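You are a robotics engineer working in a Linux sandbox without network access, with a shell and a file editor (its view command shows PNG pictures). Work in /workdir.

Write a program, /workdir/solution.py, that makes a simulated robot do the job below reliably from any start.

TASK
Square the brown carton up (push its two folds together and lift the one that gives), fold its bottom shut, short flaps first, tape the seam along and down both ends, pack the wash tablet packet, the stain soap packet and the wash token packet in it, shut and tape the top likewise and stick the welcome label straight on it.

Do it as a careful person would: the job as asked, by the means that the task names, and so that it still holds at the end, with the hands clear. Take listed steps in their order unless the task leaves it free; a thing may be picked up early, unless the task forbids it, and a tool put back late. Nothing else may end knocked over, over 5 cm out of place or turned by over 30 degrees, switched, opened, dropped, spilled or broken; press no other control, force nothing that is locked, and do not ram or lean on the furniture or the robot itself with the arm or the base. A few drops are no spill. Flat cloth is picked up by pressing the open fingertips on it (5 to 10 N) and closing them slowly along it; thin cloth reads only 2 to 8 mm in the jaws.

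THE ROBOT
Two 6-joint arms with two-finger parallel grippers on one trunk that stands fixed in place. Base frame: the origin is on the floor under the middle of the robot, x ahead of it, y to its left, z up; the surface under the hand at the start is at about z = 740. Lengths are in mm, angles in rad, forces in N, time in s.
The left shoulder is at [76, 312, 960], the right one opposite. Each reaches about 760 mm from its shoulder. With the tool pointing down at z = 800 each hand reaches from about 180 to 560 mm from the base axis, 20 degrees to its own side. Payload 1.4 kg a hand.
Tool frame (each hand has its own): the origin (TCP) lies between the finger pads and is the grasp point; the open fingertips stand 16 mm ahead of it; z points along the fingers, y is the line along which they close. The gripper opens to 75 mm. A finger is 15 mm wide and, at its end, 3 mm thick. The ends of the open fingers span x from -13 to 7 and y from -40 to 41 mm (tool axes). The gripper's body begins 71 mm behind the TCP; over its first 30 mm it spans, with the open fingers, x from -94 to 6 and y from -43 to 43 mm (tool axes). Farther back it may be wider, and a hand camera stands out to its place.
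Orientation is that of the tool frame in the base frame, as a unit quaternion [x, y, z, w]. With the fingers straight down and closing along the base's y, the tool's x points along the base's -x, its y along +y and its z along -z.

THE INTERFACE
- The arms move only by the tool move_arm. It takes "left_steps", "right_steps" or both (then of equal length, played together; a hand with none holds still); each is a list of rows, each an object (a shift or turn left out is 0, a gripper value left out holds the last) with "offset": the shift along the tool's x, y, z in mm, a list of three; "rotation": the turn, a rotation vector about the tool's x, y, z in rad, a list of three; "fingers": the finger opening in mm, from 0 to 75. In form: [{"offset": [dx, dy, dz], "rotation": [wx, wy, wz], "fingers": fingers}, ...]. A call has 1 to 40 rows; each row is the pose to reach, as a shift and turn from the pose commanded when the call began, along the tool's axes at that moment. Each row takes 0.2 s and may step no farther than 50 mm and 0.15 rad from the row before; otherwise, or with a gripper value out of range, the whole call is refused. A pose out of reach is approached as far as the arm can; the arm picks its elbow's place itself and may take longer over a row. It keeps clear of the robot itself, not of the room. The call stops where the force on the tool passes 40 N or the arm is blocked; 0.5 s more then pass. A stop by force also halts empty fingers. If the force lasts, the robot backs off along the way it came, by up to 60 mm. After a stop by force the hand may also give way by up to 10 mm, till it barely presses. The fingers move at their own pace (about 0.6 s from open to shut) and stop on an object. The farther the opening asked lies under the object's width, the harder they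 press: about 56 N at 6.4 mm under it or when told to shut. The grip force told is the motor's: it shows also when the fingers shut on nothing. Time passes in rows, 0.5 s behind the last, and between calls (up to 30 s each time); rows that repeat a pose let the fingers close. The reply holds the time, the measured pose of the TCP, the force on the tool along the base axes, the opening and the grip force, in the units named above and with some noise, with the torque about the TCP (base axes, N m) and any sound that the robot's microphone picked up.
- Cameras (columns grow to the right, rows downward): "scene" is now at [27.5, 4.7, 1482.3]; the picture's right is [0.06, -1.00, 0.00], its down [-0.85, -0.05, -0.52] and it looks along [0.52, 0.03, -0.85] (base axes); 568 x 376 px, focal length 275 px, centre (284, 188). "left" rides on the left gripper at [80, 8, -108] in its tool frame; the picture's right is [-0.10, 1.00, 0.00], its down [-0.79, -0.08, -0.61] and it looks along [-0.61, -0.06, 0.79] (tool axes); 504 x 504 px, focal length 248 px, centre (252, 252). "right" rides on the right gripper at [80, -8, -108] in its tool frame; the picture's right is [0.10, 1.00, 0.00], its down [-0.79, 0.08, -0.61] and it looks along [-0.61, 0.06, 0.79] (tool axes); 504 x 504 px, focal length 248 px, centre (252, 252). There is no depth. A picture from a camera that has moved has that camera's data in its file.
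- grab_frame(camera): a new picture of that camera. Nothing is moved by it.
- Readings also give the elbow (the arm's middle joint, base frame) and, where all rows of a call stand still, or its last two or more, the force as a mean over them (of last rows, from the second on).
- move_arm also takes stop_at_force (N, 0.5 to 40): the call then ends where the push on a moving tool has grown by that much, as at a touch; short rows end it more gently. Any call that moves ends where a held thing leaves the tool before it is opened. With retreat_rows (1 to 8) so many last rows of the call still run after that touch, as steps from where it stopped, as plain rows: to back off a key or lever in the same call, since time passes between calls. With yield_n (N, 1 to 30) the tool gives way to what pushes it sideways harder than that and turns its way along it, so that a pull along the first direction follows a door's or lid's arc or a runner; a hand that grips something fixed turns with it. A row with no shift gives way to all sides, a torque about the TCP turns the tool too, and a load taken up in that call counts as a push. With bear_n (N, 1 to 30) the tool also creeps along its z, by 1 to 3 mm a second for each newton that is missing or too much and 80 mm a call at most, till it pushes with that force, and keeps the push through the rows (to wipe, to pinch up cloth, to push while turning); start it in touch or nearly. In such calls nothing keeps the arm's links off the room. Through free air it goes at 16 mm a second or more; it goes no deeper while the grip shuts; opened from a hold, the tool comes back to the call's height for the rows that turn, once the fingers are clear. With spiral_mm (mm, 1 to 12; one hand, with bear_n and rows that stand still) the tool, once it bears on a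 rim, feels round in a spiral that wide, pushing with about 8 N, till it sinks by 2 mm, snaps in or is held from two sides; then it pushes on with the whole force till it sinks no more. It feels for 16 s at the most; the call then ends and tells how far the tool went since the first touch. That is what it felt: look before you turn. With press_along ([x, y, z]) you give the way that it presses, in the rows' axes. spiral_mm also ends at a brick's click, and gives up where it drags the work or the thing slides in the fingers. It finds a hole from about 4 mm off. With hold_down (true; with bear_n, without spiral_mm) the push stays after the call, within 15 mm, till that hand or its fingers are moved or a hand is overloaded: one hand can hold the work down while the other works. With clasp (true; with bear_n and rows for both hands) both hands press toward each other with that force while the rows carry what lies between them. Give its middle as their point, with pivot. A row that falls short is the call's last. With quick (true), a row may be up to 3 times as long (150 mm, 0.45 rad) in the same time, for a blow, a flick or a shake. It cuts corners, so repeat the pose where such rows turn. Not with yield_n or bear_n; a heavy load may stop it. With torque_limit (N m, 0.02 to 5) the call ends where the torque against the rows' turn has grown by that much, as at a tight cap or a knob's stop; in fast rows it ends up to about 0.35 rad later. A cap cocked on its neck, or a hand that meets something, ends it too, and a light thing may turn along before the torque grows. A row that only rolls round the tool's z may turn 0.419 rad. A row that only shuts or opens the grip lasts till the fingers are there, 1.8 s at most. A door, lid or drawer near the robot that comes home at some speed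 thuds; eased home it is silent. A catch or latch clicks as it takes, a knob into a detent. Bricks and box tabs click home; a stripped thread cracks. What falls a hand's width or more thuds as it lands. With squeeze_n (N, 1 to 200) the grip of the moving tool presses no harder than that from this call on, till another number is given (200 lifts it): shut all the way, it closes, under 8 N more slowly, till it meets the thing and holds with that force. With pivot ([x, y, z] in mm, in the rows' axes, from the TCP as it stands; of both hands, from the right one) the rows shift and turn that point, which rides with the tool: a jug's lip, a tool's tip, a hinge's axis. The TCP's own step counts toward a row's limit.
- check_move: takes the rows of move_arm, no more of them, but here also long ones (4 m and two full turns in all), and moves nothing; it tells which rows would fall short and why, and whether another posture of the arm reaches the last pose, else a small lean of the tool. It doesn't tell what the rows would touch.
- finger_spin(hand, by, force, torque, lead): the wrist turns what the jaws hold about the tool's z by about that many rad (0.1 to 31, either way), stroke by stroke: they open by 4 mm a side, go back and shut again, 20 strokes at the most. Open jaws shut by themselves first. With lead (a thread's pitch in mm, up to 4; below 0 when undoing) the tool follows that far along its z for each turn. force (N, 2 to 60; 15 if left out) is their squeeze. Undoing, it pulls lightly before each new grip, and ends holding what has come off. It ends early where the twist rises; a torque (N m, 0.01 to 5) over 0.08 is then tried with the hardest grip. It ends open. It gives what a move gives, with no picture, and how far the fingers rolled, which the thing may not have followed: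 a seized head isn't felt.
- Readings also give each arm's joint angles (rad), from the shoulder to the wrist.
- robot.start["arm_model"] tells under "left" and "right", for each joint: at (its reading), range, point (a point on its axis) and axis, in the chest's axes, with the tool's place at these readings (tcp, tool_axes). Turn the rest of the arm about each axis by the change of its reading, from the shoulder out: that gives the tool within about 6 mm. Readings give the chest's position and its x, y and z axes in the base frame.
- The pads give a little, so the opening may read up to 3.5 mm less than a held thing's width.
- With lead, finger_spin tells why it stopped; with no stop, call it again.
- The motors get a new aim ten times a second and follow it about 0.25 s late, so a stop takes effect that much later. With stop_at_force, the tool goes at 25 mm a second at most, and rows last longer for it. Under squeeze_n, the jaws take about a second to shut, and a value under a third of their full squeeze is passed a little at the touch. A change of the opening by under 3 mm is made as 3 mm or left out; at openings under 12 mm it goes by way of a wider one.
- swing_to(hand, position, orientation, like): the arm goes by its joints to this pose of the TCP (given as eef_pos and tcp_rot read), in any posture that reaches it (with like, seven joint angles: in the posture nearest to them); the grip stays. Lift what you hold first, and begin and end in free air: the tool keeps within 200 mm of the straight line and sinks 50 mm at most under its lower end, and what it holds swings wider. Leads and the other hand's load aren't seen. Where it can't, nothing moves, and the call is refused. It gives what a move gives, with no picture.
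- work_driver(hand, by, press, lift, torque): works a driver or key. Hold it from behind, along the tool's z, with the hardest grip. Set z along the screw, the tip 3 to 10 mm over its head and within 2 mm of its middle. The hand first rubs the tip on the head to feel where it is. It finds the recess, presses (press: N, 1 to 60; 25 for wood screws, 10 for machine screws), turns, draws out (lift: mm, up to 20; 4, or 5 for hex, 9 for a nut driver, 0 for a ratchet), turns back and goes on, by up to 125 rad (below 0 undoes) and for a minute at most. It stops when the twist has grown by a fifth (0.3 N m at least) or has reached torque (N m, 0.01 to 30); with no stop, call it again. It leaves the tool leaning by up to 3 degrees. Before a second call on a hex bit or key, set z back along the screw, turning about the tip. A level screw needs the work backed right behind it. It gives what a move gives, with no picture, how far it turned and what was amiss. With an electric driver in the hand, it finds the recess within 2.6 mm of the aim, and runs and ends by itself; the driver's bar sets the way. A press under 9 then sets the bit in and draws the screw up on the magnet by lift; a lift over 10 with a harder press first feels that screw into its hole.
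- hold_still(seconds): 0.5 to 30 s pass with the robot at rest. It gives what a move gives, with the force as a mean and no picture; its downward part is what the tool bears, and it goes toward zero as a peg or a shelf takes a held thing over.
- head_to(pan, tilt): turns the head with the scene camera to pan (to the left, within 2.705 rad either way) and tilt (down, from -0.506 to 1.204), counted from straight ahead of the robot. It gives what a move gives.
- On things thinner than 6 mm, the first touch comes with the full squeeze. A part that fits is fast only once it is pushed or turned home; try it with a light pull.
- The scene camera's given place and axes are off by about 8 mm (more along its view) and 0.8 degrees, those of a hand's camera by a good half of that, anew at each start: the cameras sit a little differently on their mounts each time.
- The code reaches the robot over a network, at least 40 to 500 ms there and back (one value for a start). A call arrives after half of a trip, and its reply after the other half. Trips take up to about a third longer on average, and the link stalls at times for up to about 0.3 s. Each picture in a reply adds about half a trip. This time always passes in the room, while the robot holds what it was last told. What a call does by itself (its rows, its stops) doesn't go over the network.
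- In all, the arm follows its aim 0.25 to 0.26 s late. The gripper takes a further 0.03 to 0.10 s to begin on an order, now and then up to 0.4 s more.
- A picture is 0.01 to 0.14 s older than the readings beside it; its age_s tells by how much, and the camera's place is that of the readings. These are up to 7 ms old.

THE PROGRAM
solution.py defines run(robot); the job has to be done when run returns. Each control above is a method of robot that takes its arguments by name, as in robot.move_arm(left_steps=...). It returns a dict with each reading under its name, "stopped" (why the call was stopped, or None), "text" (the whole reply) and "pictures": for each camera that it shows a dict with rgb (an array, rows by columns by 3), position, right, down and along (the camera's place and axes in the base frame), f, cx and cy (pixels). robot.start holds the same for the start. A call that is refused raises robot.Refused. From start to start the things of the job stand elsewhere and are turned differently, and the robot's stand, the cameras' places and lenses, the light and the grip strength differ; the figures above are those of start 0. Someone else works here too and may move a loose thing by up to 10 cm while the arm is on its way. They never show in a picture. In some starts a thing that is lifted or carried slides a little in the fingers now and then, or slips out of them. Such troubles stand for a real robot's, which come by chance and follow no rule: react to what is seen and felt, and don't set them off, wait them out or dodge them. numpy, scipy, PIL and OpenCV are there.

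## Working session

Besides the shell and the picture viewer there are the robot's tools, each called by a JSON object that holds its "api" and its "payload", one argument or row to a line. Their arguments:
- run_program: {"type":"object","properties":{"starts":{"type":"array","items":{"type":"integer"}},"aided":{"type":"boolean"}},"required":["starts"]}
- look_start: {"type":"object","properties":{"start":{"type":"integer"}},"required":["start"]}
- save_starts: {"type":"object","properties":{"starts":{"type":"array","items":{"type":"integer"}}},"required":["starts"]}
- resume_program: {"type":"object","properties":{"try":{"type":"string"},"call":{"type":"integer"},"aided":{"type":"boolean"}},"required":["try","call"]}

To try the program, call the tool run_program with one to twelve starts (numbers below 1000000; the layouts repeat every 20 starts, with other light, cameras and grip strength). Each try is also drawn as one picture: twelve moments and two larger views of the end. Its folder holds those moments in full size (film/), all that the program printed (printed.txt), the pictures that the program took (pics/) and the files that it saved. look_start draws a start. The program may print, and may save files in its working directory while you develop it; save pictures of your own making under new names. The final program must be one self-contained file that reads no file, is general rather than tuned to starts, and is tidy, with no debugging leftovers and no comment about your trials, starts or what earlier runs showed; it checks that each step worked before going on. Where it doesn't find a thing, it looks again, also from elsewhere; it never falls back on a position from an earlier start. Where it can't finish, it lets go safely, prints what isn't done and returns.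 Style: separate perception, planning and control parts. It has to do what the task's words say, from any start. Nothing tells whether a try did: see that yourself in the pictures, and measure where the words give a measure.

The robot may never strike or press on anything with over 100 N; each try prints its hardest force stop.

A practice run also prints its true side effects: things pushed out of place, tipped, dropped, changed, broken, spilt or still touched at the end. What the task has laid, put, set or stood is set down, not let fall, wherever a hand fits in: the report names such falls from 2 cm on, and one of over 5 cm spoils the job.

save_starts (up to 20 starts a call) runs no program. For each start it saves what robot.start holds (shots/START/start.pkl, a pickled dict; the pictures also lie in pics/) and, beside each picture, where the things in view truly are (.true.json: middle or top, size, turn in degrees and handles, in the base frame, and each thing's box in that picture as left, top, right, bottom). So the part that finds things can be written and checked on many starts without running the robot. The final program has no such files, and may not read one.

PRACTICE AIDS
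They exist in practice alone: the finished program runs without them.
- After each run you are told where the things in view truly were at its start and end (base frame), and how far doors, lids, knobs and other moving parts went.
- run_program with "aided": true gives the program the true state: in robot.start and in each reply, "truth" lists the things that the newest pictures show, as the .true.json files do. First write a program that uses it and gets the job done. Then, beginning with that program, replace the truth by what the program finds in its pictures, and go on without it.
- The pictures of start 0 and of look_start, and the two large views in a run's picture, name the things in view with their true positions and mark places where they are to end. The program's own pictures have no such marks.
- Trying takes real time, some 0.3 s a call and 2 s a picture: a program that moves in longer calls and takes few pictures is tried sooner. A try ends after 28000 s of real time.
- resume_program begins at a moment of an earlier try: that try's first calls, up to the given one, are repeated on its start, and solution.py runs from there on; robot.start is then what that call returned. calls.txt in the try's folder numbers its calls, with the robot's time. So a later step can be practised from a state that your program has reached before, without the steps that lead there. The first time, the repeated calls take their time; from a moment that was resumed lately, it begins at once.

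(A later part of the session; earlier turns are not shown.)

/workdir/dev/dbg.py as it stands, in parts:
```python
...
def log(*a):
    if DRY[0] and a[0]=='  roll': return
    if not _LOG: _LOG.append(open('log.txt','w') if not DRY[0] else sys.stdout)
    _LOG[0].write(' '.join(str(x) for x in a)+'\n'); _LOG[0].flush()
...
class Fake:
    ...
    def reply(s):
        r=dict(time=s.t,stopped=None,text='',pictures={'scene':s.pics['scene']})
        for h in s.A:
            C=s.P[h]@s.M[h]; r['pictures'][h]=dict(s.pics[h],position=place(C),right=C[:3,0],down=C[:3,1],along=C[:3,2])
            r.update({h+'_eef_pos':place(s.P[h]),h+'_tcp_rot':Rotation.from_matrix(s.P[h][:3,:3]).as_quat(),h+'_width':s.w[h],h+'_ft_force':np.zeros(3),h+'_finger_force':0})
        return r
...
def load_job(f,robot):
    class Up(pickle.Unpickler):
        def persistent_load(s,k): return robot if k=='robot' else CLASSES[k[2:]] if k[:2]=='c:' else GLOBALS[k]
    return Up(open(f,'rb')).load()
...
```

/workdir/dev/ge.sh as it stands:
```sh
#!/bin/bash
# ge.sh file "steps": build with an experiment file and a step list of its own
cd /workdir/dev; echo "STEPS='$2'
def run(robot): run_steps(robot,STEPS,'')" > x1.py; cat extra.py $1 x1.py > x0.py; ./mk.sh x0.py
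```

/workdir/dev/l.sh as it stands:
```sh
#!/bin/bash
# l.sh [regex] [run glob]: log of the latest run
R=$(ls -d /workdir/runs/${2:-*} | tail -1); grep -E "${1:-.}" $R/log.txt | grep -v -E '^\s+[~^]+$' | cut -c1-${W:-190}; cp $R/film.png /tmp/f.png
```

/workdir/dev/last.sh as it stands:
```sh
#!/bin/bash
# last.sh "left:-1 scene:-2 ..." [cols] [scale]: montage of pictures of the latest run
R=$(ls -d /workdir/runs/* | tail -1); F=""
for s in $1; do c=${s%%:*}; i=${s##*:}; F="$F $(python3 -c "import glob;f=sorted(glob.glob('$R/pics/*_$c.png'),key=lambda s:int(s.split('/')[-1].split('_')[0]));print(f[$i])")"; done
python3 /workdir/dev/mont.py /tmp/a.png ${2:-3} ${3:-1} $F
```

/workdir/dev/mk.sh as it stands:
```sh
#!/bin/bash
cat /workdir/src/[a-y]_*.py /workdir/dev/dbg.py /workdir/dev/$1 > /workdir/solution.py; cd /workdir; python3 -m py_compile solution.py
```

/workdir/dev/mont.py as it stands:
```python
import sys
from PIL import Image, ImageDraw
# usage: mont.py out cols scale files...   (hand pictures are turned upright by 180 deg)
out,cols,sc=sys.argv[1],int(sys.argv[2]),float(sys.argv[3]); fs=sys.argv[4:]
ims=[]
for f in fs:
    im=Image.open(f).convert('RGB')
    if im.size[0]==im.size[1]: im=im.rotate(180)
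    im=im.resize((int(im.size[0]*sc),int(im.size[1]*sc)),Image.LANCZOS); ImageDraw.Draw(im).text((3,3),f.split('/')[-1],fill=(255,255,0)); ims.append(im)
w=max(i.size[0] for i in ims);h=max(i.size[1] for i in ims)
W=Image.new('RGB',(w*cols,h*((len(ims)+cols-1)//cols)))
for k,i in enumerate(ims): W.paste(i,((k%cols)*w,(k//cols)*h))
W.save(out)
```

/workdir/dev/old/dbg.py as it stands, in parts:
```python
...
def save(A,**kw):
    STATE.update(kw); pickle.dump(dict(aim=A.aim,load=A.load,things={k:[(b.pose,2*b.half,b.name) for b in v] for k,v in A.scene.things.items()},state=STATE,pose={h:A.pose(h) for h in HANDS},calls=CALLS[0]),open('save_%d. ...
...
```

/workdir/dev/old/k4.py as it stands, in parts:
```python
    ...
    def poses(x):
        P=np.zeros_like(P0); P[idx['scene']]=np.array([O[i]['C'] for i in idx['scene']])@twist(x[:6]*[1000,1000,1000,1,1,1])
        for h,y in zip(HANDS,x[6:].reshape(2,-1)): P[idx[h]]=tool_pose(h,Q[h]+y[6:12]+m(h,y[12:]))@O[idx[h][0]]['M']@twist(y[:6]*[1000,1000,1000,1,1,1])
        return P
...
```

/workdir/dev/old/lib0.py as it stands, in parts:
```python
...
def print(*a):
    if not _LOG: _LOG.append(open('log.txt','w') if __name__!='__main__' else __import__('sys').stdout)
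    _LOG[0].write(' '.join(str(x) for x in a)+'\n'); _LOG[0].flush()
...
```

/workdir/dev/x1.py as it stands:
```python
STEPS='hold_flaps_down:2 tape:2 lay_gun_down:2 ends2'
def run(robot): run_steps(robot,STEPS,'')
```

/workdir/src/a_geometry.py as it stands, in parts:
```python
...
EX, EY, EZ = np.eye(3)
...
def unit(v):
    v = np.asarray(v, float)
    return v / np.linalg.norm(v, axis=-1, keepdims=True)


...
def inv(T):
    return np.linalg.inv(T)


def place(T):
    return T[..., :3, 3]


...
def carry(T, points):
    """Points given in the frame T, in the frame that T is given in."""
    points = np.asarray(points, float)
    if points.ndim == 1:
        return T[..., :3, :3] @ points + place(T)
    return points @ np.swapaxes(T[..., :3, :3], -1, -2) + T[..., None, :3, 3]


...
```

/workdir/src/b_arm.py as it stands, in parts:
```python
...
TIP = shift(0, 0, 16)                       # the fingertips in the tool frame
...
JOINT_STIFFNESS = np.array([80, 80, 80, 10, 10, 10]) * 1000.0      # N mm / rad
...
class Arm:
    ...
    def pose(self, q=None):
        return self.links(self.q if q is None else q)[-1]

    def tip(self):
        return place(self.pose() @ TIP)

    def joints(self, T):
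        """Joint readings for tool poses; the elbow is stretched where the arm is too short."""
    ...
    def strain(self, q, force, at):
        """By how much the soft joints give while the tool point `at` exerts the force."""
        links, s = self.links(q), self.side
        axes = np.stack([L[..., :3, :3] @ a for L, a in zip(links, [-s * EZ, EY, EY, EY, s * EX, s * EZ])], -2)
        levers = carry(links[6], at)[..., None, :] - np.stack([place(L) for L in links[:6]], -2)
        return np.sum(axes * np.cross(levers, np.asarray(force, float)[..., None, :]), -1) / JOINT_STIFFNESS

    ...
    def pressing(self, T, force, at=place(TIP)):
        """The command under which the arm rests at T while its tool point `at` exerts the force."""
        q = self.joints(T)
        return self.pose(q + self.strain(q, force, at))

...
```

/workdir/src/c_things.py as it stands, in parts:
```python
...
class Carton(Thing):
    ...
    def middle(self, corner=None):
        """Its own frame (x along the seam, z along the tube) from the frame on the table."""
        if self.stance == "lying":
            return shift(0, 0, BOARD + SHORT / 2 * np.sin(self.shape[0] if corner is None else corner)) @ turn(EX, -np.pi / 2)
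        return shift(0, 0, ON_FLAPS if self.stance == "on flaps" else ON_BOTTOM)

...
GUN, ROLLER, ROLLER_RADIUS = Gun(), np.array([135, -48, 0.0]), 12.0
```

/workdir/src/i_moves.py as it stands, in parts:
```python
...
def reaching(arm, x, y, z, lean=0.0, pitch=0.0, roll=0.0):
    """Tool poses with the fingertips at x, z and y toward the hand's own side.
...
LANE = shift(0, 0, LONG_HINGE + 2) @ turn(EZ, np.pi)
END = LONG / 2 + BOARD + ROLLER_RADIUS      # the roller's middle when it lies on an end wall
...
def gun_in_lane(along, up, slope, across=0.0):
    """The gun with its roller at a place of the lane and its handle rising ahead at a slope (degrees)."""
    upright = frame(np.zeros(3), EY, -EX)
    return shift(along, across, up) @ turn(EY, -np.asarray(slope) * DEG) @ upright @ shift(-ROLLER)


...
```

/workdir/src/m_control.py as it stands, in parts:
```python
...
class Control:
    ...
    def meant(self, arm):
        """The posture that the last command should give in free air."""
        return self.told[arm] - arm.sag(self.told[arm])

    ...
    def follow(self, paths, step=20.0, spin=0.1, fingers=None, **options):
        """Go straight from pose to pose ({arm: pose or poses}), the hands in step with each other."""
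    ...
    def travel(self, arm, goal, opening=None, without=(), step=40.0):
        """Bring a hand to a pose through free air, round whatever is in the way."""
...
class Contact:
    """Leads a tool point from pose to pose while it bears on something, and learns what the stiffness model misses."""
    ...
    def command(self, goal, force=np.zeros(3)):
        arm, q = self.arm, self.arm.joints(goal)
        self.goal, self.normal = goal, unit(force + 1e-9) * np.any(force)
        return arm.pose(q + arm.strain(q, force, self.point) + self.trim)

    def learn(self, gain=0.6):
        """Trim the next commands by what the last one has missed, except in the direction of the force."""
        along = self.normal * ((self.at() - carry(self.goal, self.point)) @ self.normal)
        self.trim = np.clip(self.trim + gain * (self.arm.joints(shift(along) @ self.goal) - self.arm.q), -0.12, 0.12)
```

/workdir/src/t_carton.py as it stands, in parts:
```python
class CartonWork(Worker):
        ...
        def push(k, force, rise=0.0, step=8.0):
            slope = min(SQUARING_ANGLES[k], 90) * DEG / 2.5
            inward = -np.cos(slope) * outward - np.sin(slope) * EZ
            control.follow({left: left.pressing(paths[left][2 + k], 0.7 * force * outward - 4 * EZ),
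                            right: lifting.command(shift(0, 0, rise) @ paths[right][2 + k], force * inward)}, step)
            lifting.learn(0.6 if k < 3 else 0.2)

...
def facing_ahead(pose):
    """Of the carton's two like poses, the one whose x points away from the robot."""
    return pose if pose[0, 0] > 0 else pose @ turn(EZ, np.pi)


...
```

```bash
cd /workdir/dev; W=170 ./l.sh "roll|HALT|FAIL|Trouble|box|peek|CK" | tail -60; ./last.sh "right:-2 right:-1 left:-1" 3 1 2>&1 | tail -1
```

```text
      box [390 -15 -44] z792 tilt0 up0 W88 BB=90 BT=90 FB=90 FT=90 LB=90 LT=90 RB=90 RT=90
  roll [-147.8   -1.8  -34.3] [-145.  -38.   95.] (0, 0) [] [346.3  20.3 842.6]
  roll [-147.1   -1.7  -34.7] [-145.  -38.   95.] (0, 0) [] [346.4  20.3 842.6]
  roll [-132.2   -0.3  -40.3] [-125.  -38.   95.] (3, 0) ['rip'] [351.4  20.8 843.8]
      box [353  13 -46] z792 tilt0 up0 W88 BB=90 BT=90 FB=90 FT=89 LB=90 LT=90 RT=90
  roll [-87.2  15.3 -44.3] [-125.  -38.   95.] (7, 0) ['rip'] [354.   19.  844.8]
      box [338  26 -46] z792 tilt0 up0 W88 BB=90 BT=90 FB=90 FT=89 LT=90 RB=90 RT=90
  roll [-79.9   9.9 -36.8] [-125.  -27.   94.] (7, 0) ['rip'] [355.2  17.9 844.6]
      box [337  26 -46] z792 tilt0 up0 W88 BB=90 BT=90 FB=90 FT=89 LT=90 RB=90 RT=90
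  roll [-78.6   4.8 -20.9] [-125.  -16.   93.] (7, 0) [] [355.2  17.8 844.7]
      box [327  35 -46] z792 tilt0 up0 W88 BB=90 BT=90 FB=90 FT=89 LT=90 RB=90 RT=90
  roll [-66.2   6.1 -13.1] [-125.   -6.   91.] (7, 0) ['rip'] [355.3  17.8 844.7]
  roll [-112.2  -14.    17. ] [-125.    0.   90.] (0, 0) [] [350.8  22.1 842.8]
  roll [-120.2   -7.7   25.3] [-122.   16.   90.] (0, 0) [] [351.2  22.5 842.9]
  roll [-87.3  33.8 -29.1] [-103   12   80] (0, -5) ['snap'] [351.1  22.5 842.9]
  roll [-67.6  39.8 -61.4] [-86.  12.  73.] (0, -6) [] [351.2  22.5 842.9]
  roll [-78.1  53.7 -83. ] [-69.  12.  68.] (0, -6) [] [351.2  22.6 842.9]
  roll [-79.2  64.4 -91.2] [-69.  12.  68.] (0, -9) [] [351.2  22.6 842.9]
      box [322  39 -46] z792 tilt0 up0 W88 BB=90 BT=69 FB=90 FT=56 LT=90 RB=90 RT=89
      box [363  53 -69] z794 tilt1 up1 W88 BT=53 FB=90 FT=9 LT=90 RB=90 RT=88
      box [364  54 -70] z792 tilt0 up0 W88 BT=53 FB=90 FT=9 LT=90 RB=90 RT=88
      box [364  54 -70] z792 tilt0 up0 W88 BT=48 FB=90 FT=8 LT=90 RB=90 RT=88
  roll [-87.7  76.6 -87.1] [-51.  12.  62.] (0, -6) [] [435.6  40.  897.1]
      box [363  55 -70] z792 tilt0 up0 W88 BT=40 FB=90 FT=8 LT=90 RB=90 RT=88
  roll [-84.5  85.7 -84.7] [-34.  12.  59.] (0, -6) [] [434.8  40.  897.3]
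      box [359  63 -77] z792 tilt0 up0 W90 BB=90 BT=39 FB=90 FT=4 LT=90 RB=90 RT=88
  roll [-67.2  89.1 -81.5] [-16.  12.  57.] (0, -6) [] [435.1  39.3 897.9]
      box [344  82 -88] z792 tilt0 up0 W92 BB=90 BT=42 FB=90 FT=-51 LT=90 RB=90 RT=88
  roll [-43.3  90.4 -74.9] [ 1. 12. 54.] (0, -6) [] [473.9  42.2 876.6]
      box [ 287  188 -114] z792 tilt0 up0 W92 BB=90 BT=42 FB=90 FT=-69 LT=90 RB=90 RT=88
   HALT stopped in row 3 (left hand): the held thing left the tool; the commanded pose is now the measured one
FAIL tape:2   File "solution.py", line 2079, in tape
    roll(*last, (0, -6))
  File "solution.py", line 2051, in roll
    control.follow({right: roller.command(lane @ gun_in_lane(goal[0], goal[2], slope) @ right.grip, lane[:3, :3] @ force),
    raise Trouble("a move ended early: " + self.halted)
<run_path>.Trouble: a move ended early: stopped in row 3 (left hand): the held thing left the tool; the commanded pose is now the measured one
ValueError: max() iterable argument is empty
```

```bash
cd /workdir/dev; W=150 ./l.sh "#|box|roll" | sed -n 1,24p;  W=150 ./l.sh "#57[0-9]" "072*" | head; cat > /tmp/c.py <<'E'
from base import *
job,_,_=load_job('/workdir/runs/072_start12/ck_hold_flaps_down:2_576.pkl',None)
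l,r=job.arms; lane=facing_ahead(job.scene.poses[job.carton])@job.carton.middle()@LANE
p=carry(inv(r.grip),ROLLER); print('roller in tool',p)
for al,up,sl in((-END,-38,95),(-END,-38,115),(0,12,55),(END,-30,38)):
    q=r.joints(lane@gun_in_lane(al,up,sl)@r.grip); print(al,up,sl,q)
    for ax in range(3):
        d=r.strain(q,lane[:3,ax]*.1,p); print('  ',ax,(carry(inv(lane)@r.pose(q+d),p)-carry(inv(lane)@r.pose(q),p))*10,(d*JOINT_STIFFNESS/100).round(2).tolist())
q=l.q
for ax in range(3):
    d=l.strain(q,lane[:3,ax]*.1,place(TIP)); print(' L',ax,(carry(inv(lane)@l.pose(q+d),place(TIP))-carry(inv(lane)@l.pose(q),place(TIP)))*10)
E
PYTHONPATH=. python3 /tmp/c.py
```

```text
   #578 t983 r [ 548 -135 1000] lag [ 2 -1  4] F [ 2  0 -2] w 21.9 m0.64
      box [390 -15 -44] z792 tilt0 up0 W88 BB=90 BT=90 FB=90 FT=90 LB=90 LT=90 RB=90 RT=90
   #579 t984 r [ 539 -127  993] lag [0 0 5] F [ 1 -1 -3] w 21.9 m0.59
   #579 t984 l [346  20 843] lag [ 41 -50  54] F [ 0  0 12] w 51.3 m0.61
  roll [-147.8   -1.8  -34.3] [-145.  -38.   95.] (0, 0) [] [346.3  20.3 842.6]
   #580 t985 r [ 539 -126  992] lag [0 0 7] F [ 0  0 -3] w 21.9 m0.59
   #580 t985 l [346  20 843] lag [ 42 -50  54] F [-1  0 12] w 51.3 m0.61
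  roll [-147.1   -1.7  -34.7] [-145.  -38.   95.] (0, 0) [] [346.4  20.3 842.6]
   #581 t987 r [ 529 -117  986] lag [ 21 -19  16] F [ 3 -3 -5] w 21.9 m0.57 ('heard', 'rip')
   #581 t987 l [351  21 844] lag [ 37 -40  49] F [0 0 9] w 51.3 m0.61 ('heard', 'rip')
  roll [-132.2   -0.3  -40.3] [-125.  -38.   95.] (3, 0) ['rip'] [351.4  20.8 843.8]
   #582 t988 r [ 512 -104  972] lag [ 23 -18  17] F [ 6 -3 -4] w 21.9 m0.64 ('heard', 'rip')
   #582 t988 l [354  19 845] lag [ 28 -30  40] F [-1  1  8] w 51.3 m0.61 ('heard', 'rip')
      box [353  13 -46] z792 tilt0 up0 W88 BB=90 BT=90 FB=90 FT=89 LB=90 LT=90 RT=90
  roll [-87.2  15.3 -44.3] [-125.  -38.   95.] (7, 0) ['rip'] [354.   19.  844.8]
   #583 t990 r [480 -76 988] lag [ 25 -21  12] F [ 5 -4 -5] w 21.9 m0.61 ('heard', 'rip')
   #583 t990 l [355  18 845] lag [ 30 -32  40] F [-1  0  8] w 51.3 m0.61 ('heard', 'rip')
      box [338  26 -46] z792 tilt0 up0 W88 BB=90 BT=90 FB=90 FT=89 LT=90 RB=90 RT=90
  roll [-79.9   9.9 -36.8] [-125.  -27.   94.] (7, 0) ['rip'] [355.2  17.9 844.6]
   #584 t992 r [ 475  -69 1006] lag [ 24 -21  11] F [ 4 -4 -3] w 21.9 m0.65
   #584 t992 l [355  18 845] lag [ 30 -32  40] F [0 0 8] w 51.3 m0.62
      box [337  26 -46] z792 tilt0 up0 W88 BB=90 BT=90 FB=90 FT=89 LT=90 RB=90 RT=90
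  roll [-78.6   4.8 -20.9] [-125.  -16.   93.] (7, 0) [] [355.2  17.8 844.7]
   #585 t993 r [ 465  -60 1014] lag [ 18 -17   5] F [ 2 -3 -5] w 21.9 m0.65 ('heard', 'rip')
   #570 t961 l [335  30 855] lag [ 25 -29  34] F [0 0 8] w 51.3 m0.64
   #571 t963 l [335  30 842] lag [ 38 -45  52] F [-5  5 19] w 50.7 m0.61
   #572 t964 l [336  31 842] lag [ 35 -42  52] F [-6  7 22] w 50.7 m0.61
   #573 t964 l [344  21 842] lag [ 40 -50  54] F [-1  1 11] w 51.3 m0.61
SEE #575 carton 1.64 [383 -11 137] [89 93 92 87 88] err [-7.1  4.2  0.5] z792 W88 BT=90 FT=90 LT=90 RB=90 RT=90
   #578 t983 r [ 549 -136 1000] lag [ 1 -1  4] F [ 1  0 -2] w 21.9 m0.64
   #579 t984 r [ 541 -128  986] lag [1 0 5] F [ 0 -1 -3] w 21.9 m0.56Traceback (most recent call last):
  File "/tmp/c.py", line 1, in <module>
    from base import *
  File "/workdir/dev/base.py", line 2, in <module>
    exec(''.join(open(f).read() for f in sorted(glob.glob('/workdir/src/[a-y]_*.py')))+open('/workdir/dev/dbg.py').read()); DRY[0]=True
    ~~~~^^^^^^^^^^^^^^^^^^^^^^^^^^^^^^^^^^^^^^^^^^^^^^^^^^^^^^^^^^^^^^^^^^^^^^^^^^^^^^^^^^^^^^^^^^^^^^^^^^^^^^^^^^^^^^^^^^
  File "<string>", line 11, in <module>
ModuleNotFoundError: No module named 'cv2'
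```

```bash
cd /workdir/dev; cp /tmp/c.py c1.py; python3 c1.py; cat > e1.py <<'E'
def exp(job):
    carton, control, (left, right) = job.carton, job.control, job.arms
    lane = facing_ahead(job.scene.poses[carton]) @ carton.middle() @ LANE
    control.follow({left: left.pose(control.meant(left)+left.strain(left.q,-7*EZ,place(TIP)))},6)
    control.travel(right, lane @ gun_in_lane(-END - 30, -30, 95) @ right.grip, step=25)
    roller = Contact(right, carry(inv(right.grip), ROLLER))
    def at(): return carry(inv(lane), roller.at())
    def roll(along, up, slope, push=(0, 0), feel=10.0, gain=0.6,across=0,pic=0):
        goal, force = np.array([along, 0.0, up]), np.array([push[0], 0.0, push[1]])
        normal = unit(force + 1e-9) * np.any(force)
        goal += normal * np.clip((at() - goal) @ normal, -feel, feel)
        n=len(control.sounds)
        control.follow({right: roller.command(lane @ gun_in_lane(goal[0], goal[2], slope,across) @ right.grip, lane[:3, :3] @ force)}, 6)
        roller.learn(gain)
        log('  roll',at(),(along,up,slope,push),control.sounds[n:],control.reply['right_ft_force']@lane[:3,:3],control.reply['left_ft_force']@lane[:3,:3],left.tip())
    for _ in range(2): roll(-END - 20, -60, 95)
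    roll(-END, -60, 95, (.5, 0), feel=0)
    for f in (1.5,2.5,3.5,4.5): roll(-END, -60, 95, (f, 0))
    for u in (-50,-40,-30,-20): roll(-END, u, 95, (4.5, 0))
    for f in (5.5,6.5,7.5,8.5,9.5):
        roll(-END, -20, 95, (f, 0))
        if at()[0]>-END+10: break
E
./ge.sh e1.py "hold_flaps_down exp"; grep CK ../runs/067*/log.txt
```

```text
roller in tool [184.1  32.   -6.1]
-125.0 -38 95 [ 0.1  0.3  2.3 -1.   0.9  0.1]
   0 [12.9  3.5 -2.7] [0.44, 0.09, 0.25, 0.14, -0.16, 0.22]
   1 [ 3.5  5.1 -4.9] [-0.17, 0.11, 0.31, 0.18, -0.05, -0.0]
   2 [-2.8 -4.9  6.9] [0.0, -0.43, -0.35, -0.17, -0.0, 0.05]
-125.0 -38 115 [-0.   0.5  2.1 -1.   0.7  0.4]
   0 [11.8  4.  -0.3] [0.44, 0.11, 0.27, 0.14, -0.16, 0.19]
   1 [ 3.9  4.6 -2.6] [-0.17, 0.1, 0.26, 0.13, -0.12, 0.0]
   2 [-0.3 -2.6  5.4] [0.0, -0.41, -0.27, -0.09, -0.0, 0.13]
0 12 55 [ 1.  -0.   2.5 -0.9  1.8 -0.6]
   0 [ 9.4 -3.1 -0.8] [0.44, -0.02, -0.07, -0.04, -0.16, 0.21]
   1 [-3.1  6.8 -6.5] [-0.05, 0.09, 0.35, 0.2, 0.11, -0.0]
   2 [-0.8 -6.5  9.6] [0.0, -0.4, -0.41, -0.21, -0.0, -0.1]
125.0 -30 38 [ 1.5  0.5  2.3 -1.2  2.3 -0.9]
   0 [ 9.7 -4.5 -0.5] [0.44, -0.09, -0.24, -0.11, -0.16, 0.17]
   1 [-4.5  5.4 -2.5] [0.08, 0.11, 0.28, 0.13, 0.16, -0.0]
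   2 [-0.5 -2.5  5.8] [0.0, -0.37, -0.24, -0.09, 0.0, -0.16]
 L 0 [ 6.3 -0.2 -5.4]
 L 1 [-0.2  5.4  0.3]
 L 2 [-5.4  0.3  5.6]
CK hold_flaps_down 272
CK tape 315
CK lay_gun_down 326
CK ends 332
```

{"api": "resume_program", "payload": {
  "try": "067_start12",
  "call": 272,
  "aided": true
}}

```text
start 12: the program ran to its end; ended at 498 s after 16 calls; force stops 0; side effects: wc carton back bottom is still touched; wc gun is still touched; wc carton left bottom is still touched; picture: runs/078_start12/film.png
truly, at the start (base frame, mm): brown carton middle [425.0, 180.0, 742.0], turned -101.0 degrees; wash tablet packet middle [461.0, 400.0, 758.0], turned -92.0 degrees; brown carton inside top [381.0, 189.0, 818.0], turned -101.0 degrees; stain soap packet middle [345.0, 424.0, 755.0], turned 143.0 degrees; wash token packet middle [207.0, 299.0, 755.0], turned 116.0 degrees; welcome label middle [547.0, -224.0, 815.0], turned -82.0 degrees; brown carton back bottom flap middle [308.0, 50.0, 751.0], turned to 0.0 degrees (shut 90.0, open 0.0); brown carton left bottom flap middle [348.0, 231.0, 748.0], turned to 0.0 degrees (shut 90.0, open 0.0); brown carton back wall middle [395.0, 33.0, 751.0], turned to 178.0 degrees (shut 90.0, open 0.0); brown carton front bottom flap middle [338.0, 197.0, 742.0], turned to 0.0 degrees (shut 90.0, open 0.0); brown carton left wall middle [432.0, 214.0, 748.0], turned to 2.0 degrees (shut 90.0, open 0.0); brown carton back top flap middle [482.0, 15.0, 751.0], turned to 0.0 degrees (shut 90.0, open 0.0); brown carton left top flap middle [515.0, 197.0, 748.0], turned to 0.0 degrees (shut 90.0, open 0.0); brown carton front top flap middle [512.0, 162.0, 742.0], turned to 0.0 degrees (shut 90.0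, open 0.0); leaflet middle [676.0, 176.0, 873.0], turned -105.0 degrees
truly, at the end (base frame, mm): brown carton middle [249.0, -36.0, 866.0], turned -46.0 degrees; wash tablet packet middle [447.0, 518.0, 758.0], turned -92.0 degrees; stain soap packet middle [345.0, 424.0, 755.0], turned 143.0 degrees; wash token packet middle [247.0, 421.0, 755.0], turned 116.0 degrees; welcome label middle [547.0, -224.0, 815.0], turned -82.0 degrees; brown carton left bottom flap middle [249.0, 43.0, 951.0], turned to 11.3 degrees (shut 90.0, open 0.0); red tape gun middle [490.0, -38.0, 1032.0], turned 156.0 degrees; brown carton left wall middle [248.0, 50.0, 866.0], turned to 48.7 degrees (shut 90.0, open 0.0); brown carton front bottom flap middle [247.0, -38.0, 955.0], turned to -5.7 degrees (shut 90.0, open 0.0); brown carton back bottom flap middle [402.0, -24.0, 955.0], turned to -1.2 degrees (shut 90.0, open 0.0); brown carton back wall middle [402.0, -24.0, 866.0], turned to 131.2 degrees (shut 90.0, open 0.0); brown carton right bottom flap middle [402.0, -107.0, 951.0], turned to 4.9 degrees (shut 90.0, open 0.0); brown carton left top flap middle [248.0, 50.0, 781.0], turned to 0.4 degrees (shut 90.0, open 0.0); brown carton right wall middle [403.0, -110.0, 866.0], turned to 48.7 degrees (shut 90.0, open 0.0); brown carton front top flap middle [248.0, -36.0, 778.0], turned to -1.9 degrees (shut 90.0, open 0.0); brown carton back top flap middle [401.0, -25.0, 778.0], turned to 1.9 degrees (shut 90.0, open 0.0)
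truly, parts that move: brown carton back bottom flap turns from 90 (shut) to 0 (open) degrees: 0 at the start, -12.6 to 0.5 on the way, -1.2 at the end; brown carton left bottom flap turns from 90 (shut) to 0 (open) degrees: 0 at the start, 0 to 25.2 on the way, 11.3 at the end; brown carton back wall turns from 90 (shut) to 0 (open) degrees: 178 at the start, 45 to 178 on the way, 131.2 at the end; brown carton front bottom flap turns from 90 (shut) to 0 (open) degrees: 0 at the start, -11.7 to 0.5 on the way, -5.7 at the end; brown carton left wall turns from 90 (shut) to 0 (open) degrees: 2 at the start, 2 to 135 on the way, 48.7 at the end; brown carton back top flap turns from 90 (shut) to 0 (open) degrees: 0 at the start, -2.2 to 16.2 on the way, 1.9 at the end; brown carton left top flap turns from 90 (shut) to 0 (open) degrees: 0 at the start, 0 to 5.2 on the way, 0.4 at the end; brown carton front top flap turns from 90 (shut) to 0 (open) degrees: 0 at the start, -2.7 to 1.8 on the way, -1.9 at the end
```

```bash
cd /workdir/dev; W=170 ./l.sh "roll|HALT|FAIL|Trouble|box|peek|CK| l " | tail -60
```

```text
   #273 t467 l [316  29 911] lag [ 46 -61  71] F [-8  6 28] w 51.0 m0.81
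      box [331 -23 -41] z866 tilt0 up180 W44 BB=-2 BT=2 FB=-6 FT=-2 LB=11
      box [334 -20 -39] z866 tilt0 up180 W42 BB=-2 BT=3 FB=-7 FT=-3 LB=11
  roll [-146.3   -3.   -57. ] (-145.0, -60, 95, (0, 0)) [] [-3.7 -1.7 -3.2] [ 6.6 -2.7 27.9] [316.9  29.6 911. ]
  roll [-145.5   -2.   -59.5] (-145.0, -60, 95, (0, 0)) [] [-1.6 -0.1 -2.9] [ 7.1 -2.5 27.8] [317.   29.8 911. ]
  roll [-124.5   -2.3  -65.2] (-125.0, -60, 95, (0.5, 0)) [] [-2.  -1.7 -3.6] [ 7.8 -2.5 27.9] [317.   29.7 911. ]
  roll [-117.3   -3.3  -60.3] (-125.0, -60, 95, (1.5, 0)) [] [-2.7 -2.5 -3.8] [ 6.7 -1.8 28.4] [317.   29.7 911. ]
      box [331 -24 -41] z866 tilt0 up180 W45 BT=2 FB=-6 FT=-2 LB=11
  roll [-100.5    0.8  -61.7] (-125.0, -60, 95, (2.5, 0)) [] [-1.6 -2.5 -4. ] [ 6.9 -1.3 28.6] [316.9  28.9 910.9]
      box [328 -27 -44] z866 tilt0 up180 W47 BT=2 FB=-6 FT=-2 LB=11
  roll [-85.7   3.6 -63.6] (-125.0, -60, 95, (3.5, 0)) [] [-3.6 -3.1 -4.8] [ 5.4 -1.2 26.6] [317.   28.2 910.9]
      box [325 -30 -45] z866 tilt0 up180 W49 BT=2 FB=-6 FT=-2 LB=11
  roll [-72.2   3.5 -64.4] (-125.0, -60, 95, (4.5, 0)) [] [-3.2 -3.6 -4. ] [ 6.7 -1.2 28.2] [317.   28.1 910.9]
      box [326 -30 -45] z866 tilt0 up180 W49 BT=2 FB=-6 FT=-2 LB=11
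  roll [-70.5   2.6 -52. ] (-125.0, -50, 95, (4.5, 0)) [] [-4.6 -3.9 -3.3] [ 6.7 -2.4 27.4] [317.   28.  910.9]
  roll [-67.6   0.4 -41.5] (-125.0, -40, 95, (4.5, 0)) [] [-2.  -1.6 -4.4] [ 5.1 -1.7 27.9] [317.   28.  910.9]
  roll [-65.2   0.2 -34.9] (-125.0, -30, 95, (4.5, 0)) [] [-0.6 -0.6 -5.8] [ 5.5 -1.8 27.2] [317.   27.9 910.9]
  roll [-65.4  -1.5 -24. ] (-125.0, -20, 95, (4.5, 0)) [] [ 1.2  1.2 -4.2] [ 6.3 -1.8 28.2] [317.   27.8 910.9]
  roll [-57.9  -2.3 -21.9] (-125.0, -20, 95, (5.5, 0)) [] [-2.4 -2.3 -4.1] [ 6.  -2.2 28. ] [317.1  27.8 910.9]
CK exp 288
```

```bash
cd /workdir/dev; head -3 ../runs/078*/log.txt | cut -c1-200; head -3 ../runs/067*/calls.txt | cut -c1-200;  sed -n '270,274p' ../runs/067*/calls.txt | cut -c1-160; sed -n '270,274p' ../runs/078*/calls.txt | cut -c1-160; for n in 100 150 200 230; do for r in 067 072 078; do sed -n "${n}p" ../runs/$r*/calls.txt | cut -c1-100; done; done; cp ../runs/078*/film.png /tmp/f.png; python3 -c "
from PIL import Image; im=Image.open('/tmp/f.png'); print(im.size); im.resize((im.size[0]*2//3,im.size[1]*2//3)).save('/tmp/f.png')"
```

```text
time 465.2 [(8, 466.0, np.float64(10.3)), (24, 464.1, np.float64(34.3)), (127, 448.9, np.float64(174.2))]
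RESUMED /workdir/runs/067_start12/ck_hold_flaps_down_272.pkl
STEP exp
1 0.8 s swing_to
2 5.1 s move_arm
3 5.9 s swing_to
270 463.6 s grab_frame
271 463.8 s grab_frame
272 466.0 s hold_still
273 475.2 s move_arm
274 482.4 s move_arm
270 462.8 s grab_frame
271 462.9 s grab_frame
272 465.2 s hold_still
273 467.4 s move_arm
274 476.6 s move_arm
100 217.6 s move_arm
100 217.6 s move_arm
100 217.8 s move_arm
150 289.3 s grab_frame
150 289.3 s grab_frame
150 289.3 s grab_frame
200 362.9 s move_arm
200 362.9 s move_arm
200 363.2 s move_arm
230 400.4 s move_arm
230 400.4 s move_arm
230 400.7 s move_arm
(1280, 1000)
```

```bash
cd /workdir/dev; ./ge.sh e1.py "hold_flaps_down:2 exp"
```

```text
(no output)
```

{"api": "resume_program", "payload": {
  "try": "072_start12",
  "call": 576,
  "aided": true
}}

```text
start 12: the program ran to its end; ended at 969 s after 1 calls; force stops 0; side effects: wc carton back top is still touched; wc carton front top is still touched; wc gun is still touched; picture: runs/079_start12/film.png
truly, at the start (base frame, mm): brown carton middle [425.0, 180.0, 742.0], turned -101.0 degrees; wash tablet packet middle [461.0, 400.0, 758.0], turned -92.0 degrees; brown carton inside top [381.0, 189.0, 818.0], turned -101.0 degrees; stain soap packet middle [345.0, 424.0, 755.0], turned 143.0 degrees; wash token packet middle [207.0, 299.0, 755.0], turned 116.0 degrees; welcome label middle [547.0, -224.0, 815.0], turned -82.0 degrees; brown carton back bottom flap middle [308.0, 50.0, 751.0], turned to 0.0 degrees (shut 90.0, open 0.0); brown carton left bottom flap middle [348.0, 231.0, 748.0], turned to 0.0 degrees (shut 90.0, open 0.0); brown carton back wall middle [395.0, 33.0, 751.0], turned to 178.0 degrees (shut 90.0, open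 0.0); brown carton front bottom flap middle [338.0, 197.0, 742.0], turned to 0.0 degrees (shut 90.0, open 0.0); brown carton left wall middle [432.0, 214.0, 748.0], turned to 2.0 degrees (shut 90.0, open 0.0); brown carton back top flap middle [482.0, 15.0, 751.0], turned to 0.0 degrees (shut 90.0, open 0.0); brown carton left top flap middle [515.0, 197.0, 748.0], turned to 0.0 degrees (shut 90.0, open 0.0); brown carton front top flap middle [512.0, 162.0, 742.0], turned to 0.0 degrees (shut 90.0, open 0.0); leaflet middle [676.0, 176.0, 873.0], turned -105.0 degrees
truly, at the end (base frame, mm): brown carton middle [441.0, 42.0, 792.0], turned -44.0 degrees; welcome label middle [547.0, -224.0, 815.0], turned -82.0 degrees; brown carton left top flap middle [337.0, 36.0, 839.0], turned to 90.0 degrees (shut 90.0, open 0.0); red tape gun middle [429.0, -413.0, 836.0], turned 53.0 degrees; brown carton front top flap middle [415.0, 14.0, 843.0], turned to 90.2 degrees (shut 90.0, open 0.0); brown carton back top flap middle [365.0, -45.0, 843.0], turned to 90.3 degrees (shut 90.0, open 0.0); brown carton left wall middle [309.0, 62.0, 792.0], turned to 88.2 degrees (shut 90.0, open 0.0); brown carton back wall middle [339.0, -72.0, 792.0], turned to 91.8 degrees (shut 90.0, open 0.0); brown carton right top flap middle [443.0, -67.0, 839.0], turned to 90.0 degrees (shut 90.0, open 0.0); label feeder middle [573.0, -220.0, 777.0], turned -82.0 degrees; leaflet middle [676.0, 176.0, 873.0], turned -105.0 degrees
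truly, parts that move: brown carton back bottom flap turns from 90 (shut) to 0 (open) degrees: 0 at the start, 0 to 0 on the way, 0 at the end; brown carton left bottom flap turns from 90 (shut) to 0 (open) degrees: 0 at the start, 0 to 0 on the way, 0 at the end; brown carton back wall turns from 90 (shut) to 0 (open) degrees: 178 at the start, 91.8 to 178 on the way, 91.8 at the end; brown carton front bottom flap turns from 90 (shut) to 0 (open) degrees: 0 at the start, 0 to 0 on the way, 0 at the end; brown carton left wall turns from 90 (shut) to 0 (open) degrees: 2 at the start, 2 to 88.2 on the way, 88.2 at the end; brown carton back top flap turns from 90 (shut) to 0 (open) degrees: 0 at the start, 0 to 90.3 on the way, 90.3 at the end; brown carton left top flap turns from 90 (shut) to 0 (open) degrees: 0 at the start, 0 to 90 on the way, 90 at the end; brown carton front top flap turns from 90 (shut) to 0 (open) degrees: 0 at the start, 0 to 90.3 on the way, 90.2 at the end
```

```bash
cd /workdir/dev; W=170 ./l.sh "roll|HALT|FAIL|Trouble|box|peek|CK| l " | tail -60
```

```text
   #577 t969 l [346  24 839] lag [ 74 -79  75] F [ 0 -1 15] w 51.3 m0.60
      box [390 -15 -44] z792 tilt0 up0 W88 BT=90 FT=90 LT=90 RT=90
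   HALT left hand out of reach, approached as far as the arm can: row 8 (row 8: the arm would meet the robot's body; short by 3.0 mm and 0.017 rad)
FAIL exp   File "solution.py", line 2249, in run_steps
    raise Trouble("a move ended early: " + self.halted)
<run_path>.Trouble: a move ended early: left hand out of reach, approached as far as the arm can: row 8 (row 8: the arm would meet the robot's body; short by 3.0 mm and 0
```

```bash
cd /workdir/dev; python3 - <<'E'
s=open('e1.py').read()
s=s.replace("    control.follow({left: left.pose(control.meant(left)+left.strain(left.q,-7*EZ,place(TIP)))},6)\n","""    work=lane@inv(LANE); P=work@reaching(left,-50,0,LANE[2,3],0,np.array([45,35,25,12]))
    control.follow({left:left.pressing(P,-12*EZ)},8)
    control.follow({left:left.pressing(P[-1],-20*EZ)},6)
""")
open('e1.py','w').write(s)
E
./ge.sh e1.py "hold_flaps_down:2 exp"
```

```text
(no output)
```

{"api": "resume_program", "payload": {
  "try": "072_start12",
  "call": 576,
  "aided": true
}}

```text
start 12: the program ran to its end; ended at 1006 s after 21 calls; force stops 0; side effects: wc carton back top is still touched; wc carton front top is still touched; wc gun is still touched; picture: runs/080_start12/film.png
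truly, at the start (base frame, mm): brown carton middle [425.0, 180.0, 742.0], turned -101.0 degrees; wash tablet packet middle [461.0, 400.0, 758.0], turned -92.0 degrees; brown carton inside top [381.0, 189.0, 818.0], turned -101.0 degrees; stain soap packet middle [345.0, 424.0, 755.0], turned 143.0 degrees; wash token packet middle [207.0, 299.0, 755.0], turned 116.0 degrees; welcome label middle [547.0, -224.0, 815.0], turned -82.0 degrees; brown carton back bottom flap middle [308.0, 50.0, 751.0], turned to 0.0 degrees (shut 90.0, open 0.0); brown carton left bottom flap middle [348.0, 231.0, 748.0], turned to 0.0 degrees (shut 90.0, open 0.0); brown carton back wall middle [395.0, 33.0, 751.0], turned to 178.0 degrees (shut 90.0, open 0.0); brown carton front bottom flap middle [338.0, 197.0, 742.0], turned to 0.0 degrees (shut 90.0, open 0.0); brown carton left wall middle [432.0, 214.0, 748.0], turned to 2.0 degrees (shut 90.0, open 0.0); brown carton back top flap middle [482.0, 15.0, 751.0], turned to 0.0 degrees (shut 90.0, open 0.0); brown carton left top flap middle [515.0, 197.0, 748.0], turned to 0.0 degrees (shut 90.0, open 0.0); brown carton front top flap middle [512.0, 162.0, 742.0], turned to 0.0 degrees (shut 90.0, open 0.0); leaflet middle [676.0, 176.0, 873.0], turned -105.0 degrees
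truly, at the end (base frame, mm): brown carton middle [429.0, 53.0, 792.0], turned -44.0 degrees; welcome label middle [547.0, -224.0, 815.0], turned -82.0 degrees; brown carton left top flap middle [325.0, 48.0, 839.0], turned to 90.1 degrees (shut 90.0, open 0.0); brown carton front top flap middle [403.0, 26.0, 843.0], turned to 90.3 degrees (shut 90.0, open 0.0); brown carton back top flap middle [352.0, -33.0, 843.0], turned to 90.3 degrees (shut 90.0, open 0.0); red tape gun middle [518.0, -129.0, 961.0], turned 138.0 degrees; brown carton left wall middle [296.0, 73.0, 792.0], turned to 88.2 degrees (shut 90.0, open 0.0); brown carton back wall middle [326.0, -61.0, 792.0], turned to 91.8 degrees (shut 90.0, open 0.0); brown carton right top flap middle [430.0, -55.0, 839.0], turned to 90.0 degrees (shut 90.0, open 0.0); label feeder middle [573.0, -220.0, 777.0], turned -82.0 degrees; leaflet middle [676.0, 176.0, 873.0], turned -105.0 degrees
truly, parts that move: brown carton back bottom flap turns from 90 (shut) to 0 (open) degrees: 0 at the start, 0 to 0 on the way, 0 at the end; brown carton left bottom flap turns from 90 (shut) to 0 (open) degrees: 0 at the start, 0 to 0 on the way, 0 at the end; brown carton back wall turns from 90 (shut) to 0 (open) degrees: 178 at the start, 91.8 to 178 on the way, 91.8 at the end; brown carton front bottom flap turns from 90 (shut) to 0 (open) degrees: 0 at the start, 0 to 0 on the way, 0 at the end; brown carton left wall turns from 90 (shut) to 0 (open) degrees: 2 at the start, 2 to 88.2 on the way, 88.2 at the end; brown carton back top flap turns from 90 (shut) to 0 (open) degrees: 0 at the start, 0 to 90.3 on the way, 90.3 at the end; brown carton left top flap turns from 90 (shut) to 0 (open) degrees: 0 at the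 start, 0 to 90.1 on the way, 90.1 at the end; brown carton front top flap turns from 90 (shut) to 0 (open) degrees: 0 at the start, 0 to 90.3 on the way, 90.3 at the end
```

```bash
cd /workdir/dev; W=170 ./l.sh "roll|HALT|FAIL|Trouble|box|peek|CK| l " | tail -60
```

```text
   #577 t970 l [347  21 841] lag [ 17 -19  24] F [-1  1  8] w 51.3 m0.60
      box [390 -15 -44] z792 tilt0 up0 W88 BT=90 FT=90 LT=90 RT=90
   #578 t971 l [347  21 839] lag [ 29 -31  39] F [ 2 -1 18] w 51.3 m0.60
  roll [-149.2   -2.   -54.9] (-145.0, -60, 95, (0, 0)) [] [-0.7  1.2 -2.4] [-1.5  0.1 17. ] [346.9  20.6 839.4]
  roll [-147.    -2.   -58.2] (-145.0, -60, 95, (0, 0)) [] [-1.  -1.4 -3.1] [-0.2 -0.1 18.4] [346.9  20.6 839.4]
  roll [-134.8   -0.9  -61.8] (-125.0, -60, 95, (0.5, 0)) [] [-2.2 -1.3 -5. ] [-0.8 -0.5 17.5] [346.9  20.6 839.4]
  roll [-134.7    0.6  -59.1] (-125.0, -60, 95, (1.5, 0)) [] [ 0.5  0.8 -3.9] [-0.4 -0.3 18.1] [346.9  20.6 839.4]
  roll [-133.8   -0.   -59.3] (-125.0, -60, 95, (2.5, 0)) [] [-3.2  0.8 -5. ] [-0.7 -0.1 17.5] [346.9  20.7 839.4]
  roll [-132.7    1.4  -60.8] (-125.0, -60, 95, (3.5, 0)) ['rip'] [-3.8 -0.1 -2.2] [-1.   0.  17.7] [346.8  20.6 839.4]
  roll [-131.5    0.6  -61.5] (-125.0, -60, 95, (4.5, 0)) [] [-6.5 -0.6 -3.9] [-1.8  0.1 18.3] [346.8  20.7 839.4]
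  roll [-131.5    2.4  -53.9] (-125.0, -50, 95, (4.5, 0)) [] [-6.1 -1.5 -5.8] [-0.7  0.3 18.4] [346.8  20.7 839.4]
  roll [-130.9    2.9  -44.6] (-125.0, -40, 95, (4.5, 0)) ['snap, rip'] [-5.2  0.4 -7. ] [-0.5 -0.5 17.6] [346.8  20.7 839.4]
  roll [-130.8    1.3  -32.9] (-125.0, -30, 95, (4.5, 0)) ['rip'] [-5.8 -0.2 -5.9] [-0.5  0.2 18.4] [346.8  20.7 839.4]
  roll [-130.8    1.1  -21.1] (-125.0, -20, 95, (4.5, 0)) [] [-5.4  0.  -5.4] [-0.1  0.7 17.3] [346.8  20.7 839.4]
  roll [-129.9    0.6  -19.8] (-125.0, -20, 95, (5.5, 0)) ['rip'] [-6.8 -1.5 -5.9] [-1.5  0.9 18.3] [346.7  20.7 839.4]
  roll [-129.1   -0.   -19.7] (-125.0, -20, 95, (6.5, 0)) [] [-7.2  1.1 -4.5] [-0.8  0.2 17.2] [346.7  20.7 839.4]
  roll [-127.7    0.   -19.5] (-125.0, -20, 95, (7.5, 0)) [] [-9.  -0.3 -4.9] [-0.8  0.1 17.7] [346.6  20.7 839.4]
  roll [-125.3   -0.   -19.4] (-125.0, -20, 95, (8.5, 0)) [] [-10.7  -1.5  -3.8] [-0.1  0.  17.6] [346.6  20.8 839.4]
      box [377  -4 -44] z792 tilt0 up0 W88 BT=90 FT=90 LT=90 RT=90
  roll [-107.9    0.9  -20.2] (-125.0, -20, 95, (9.5, 0)) ['rip'] [-9.6 -0.6 -4. ] [ 0.8  0.6 20.5] [334.9  31.9 839.5]
CK exp 597
```

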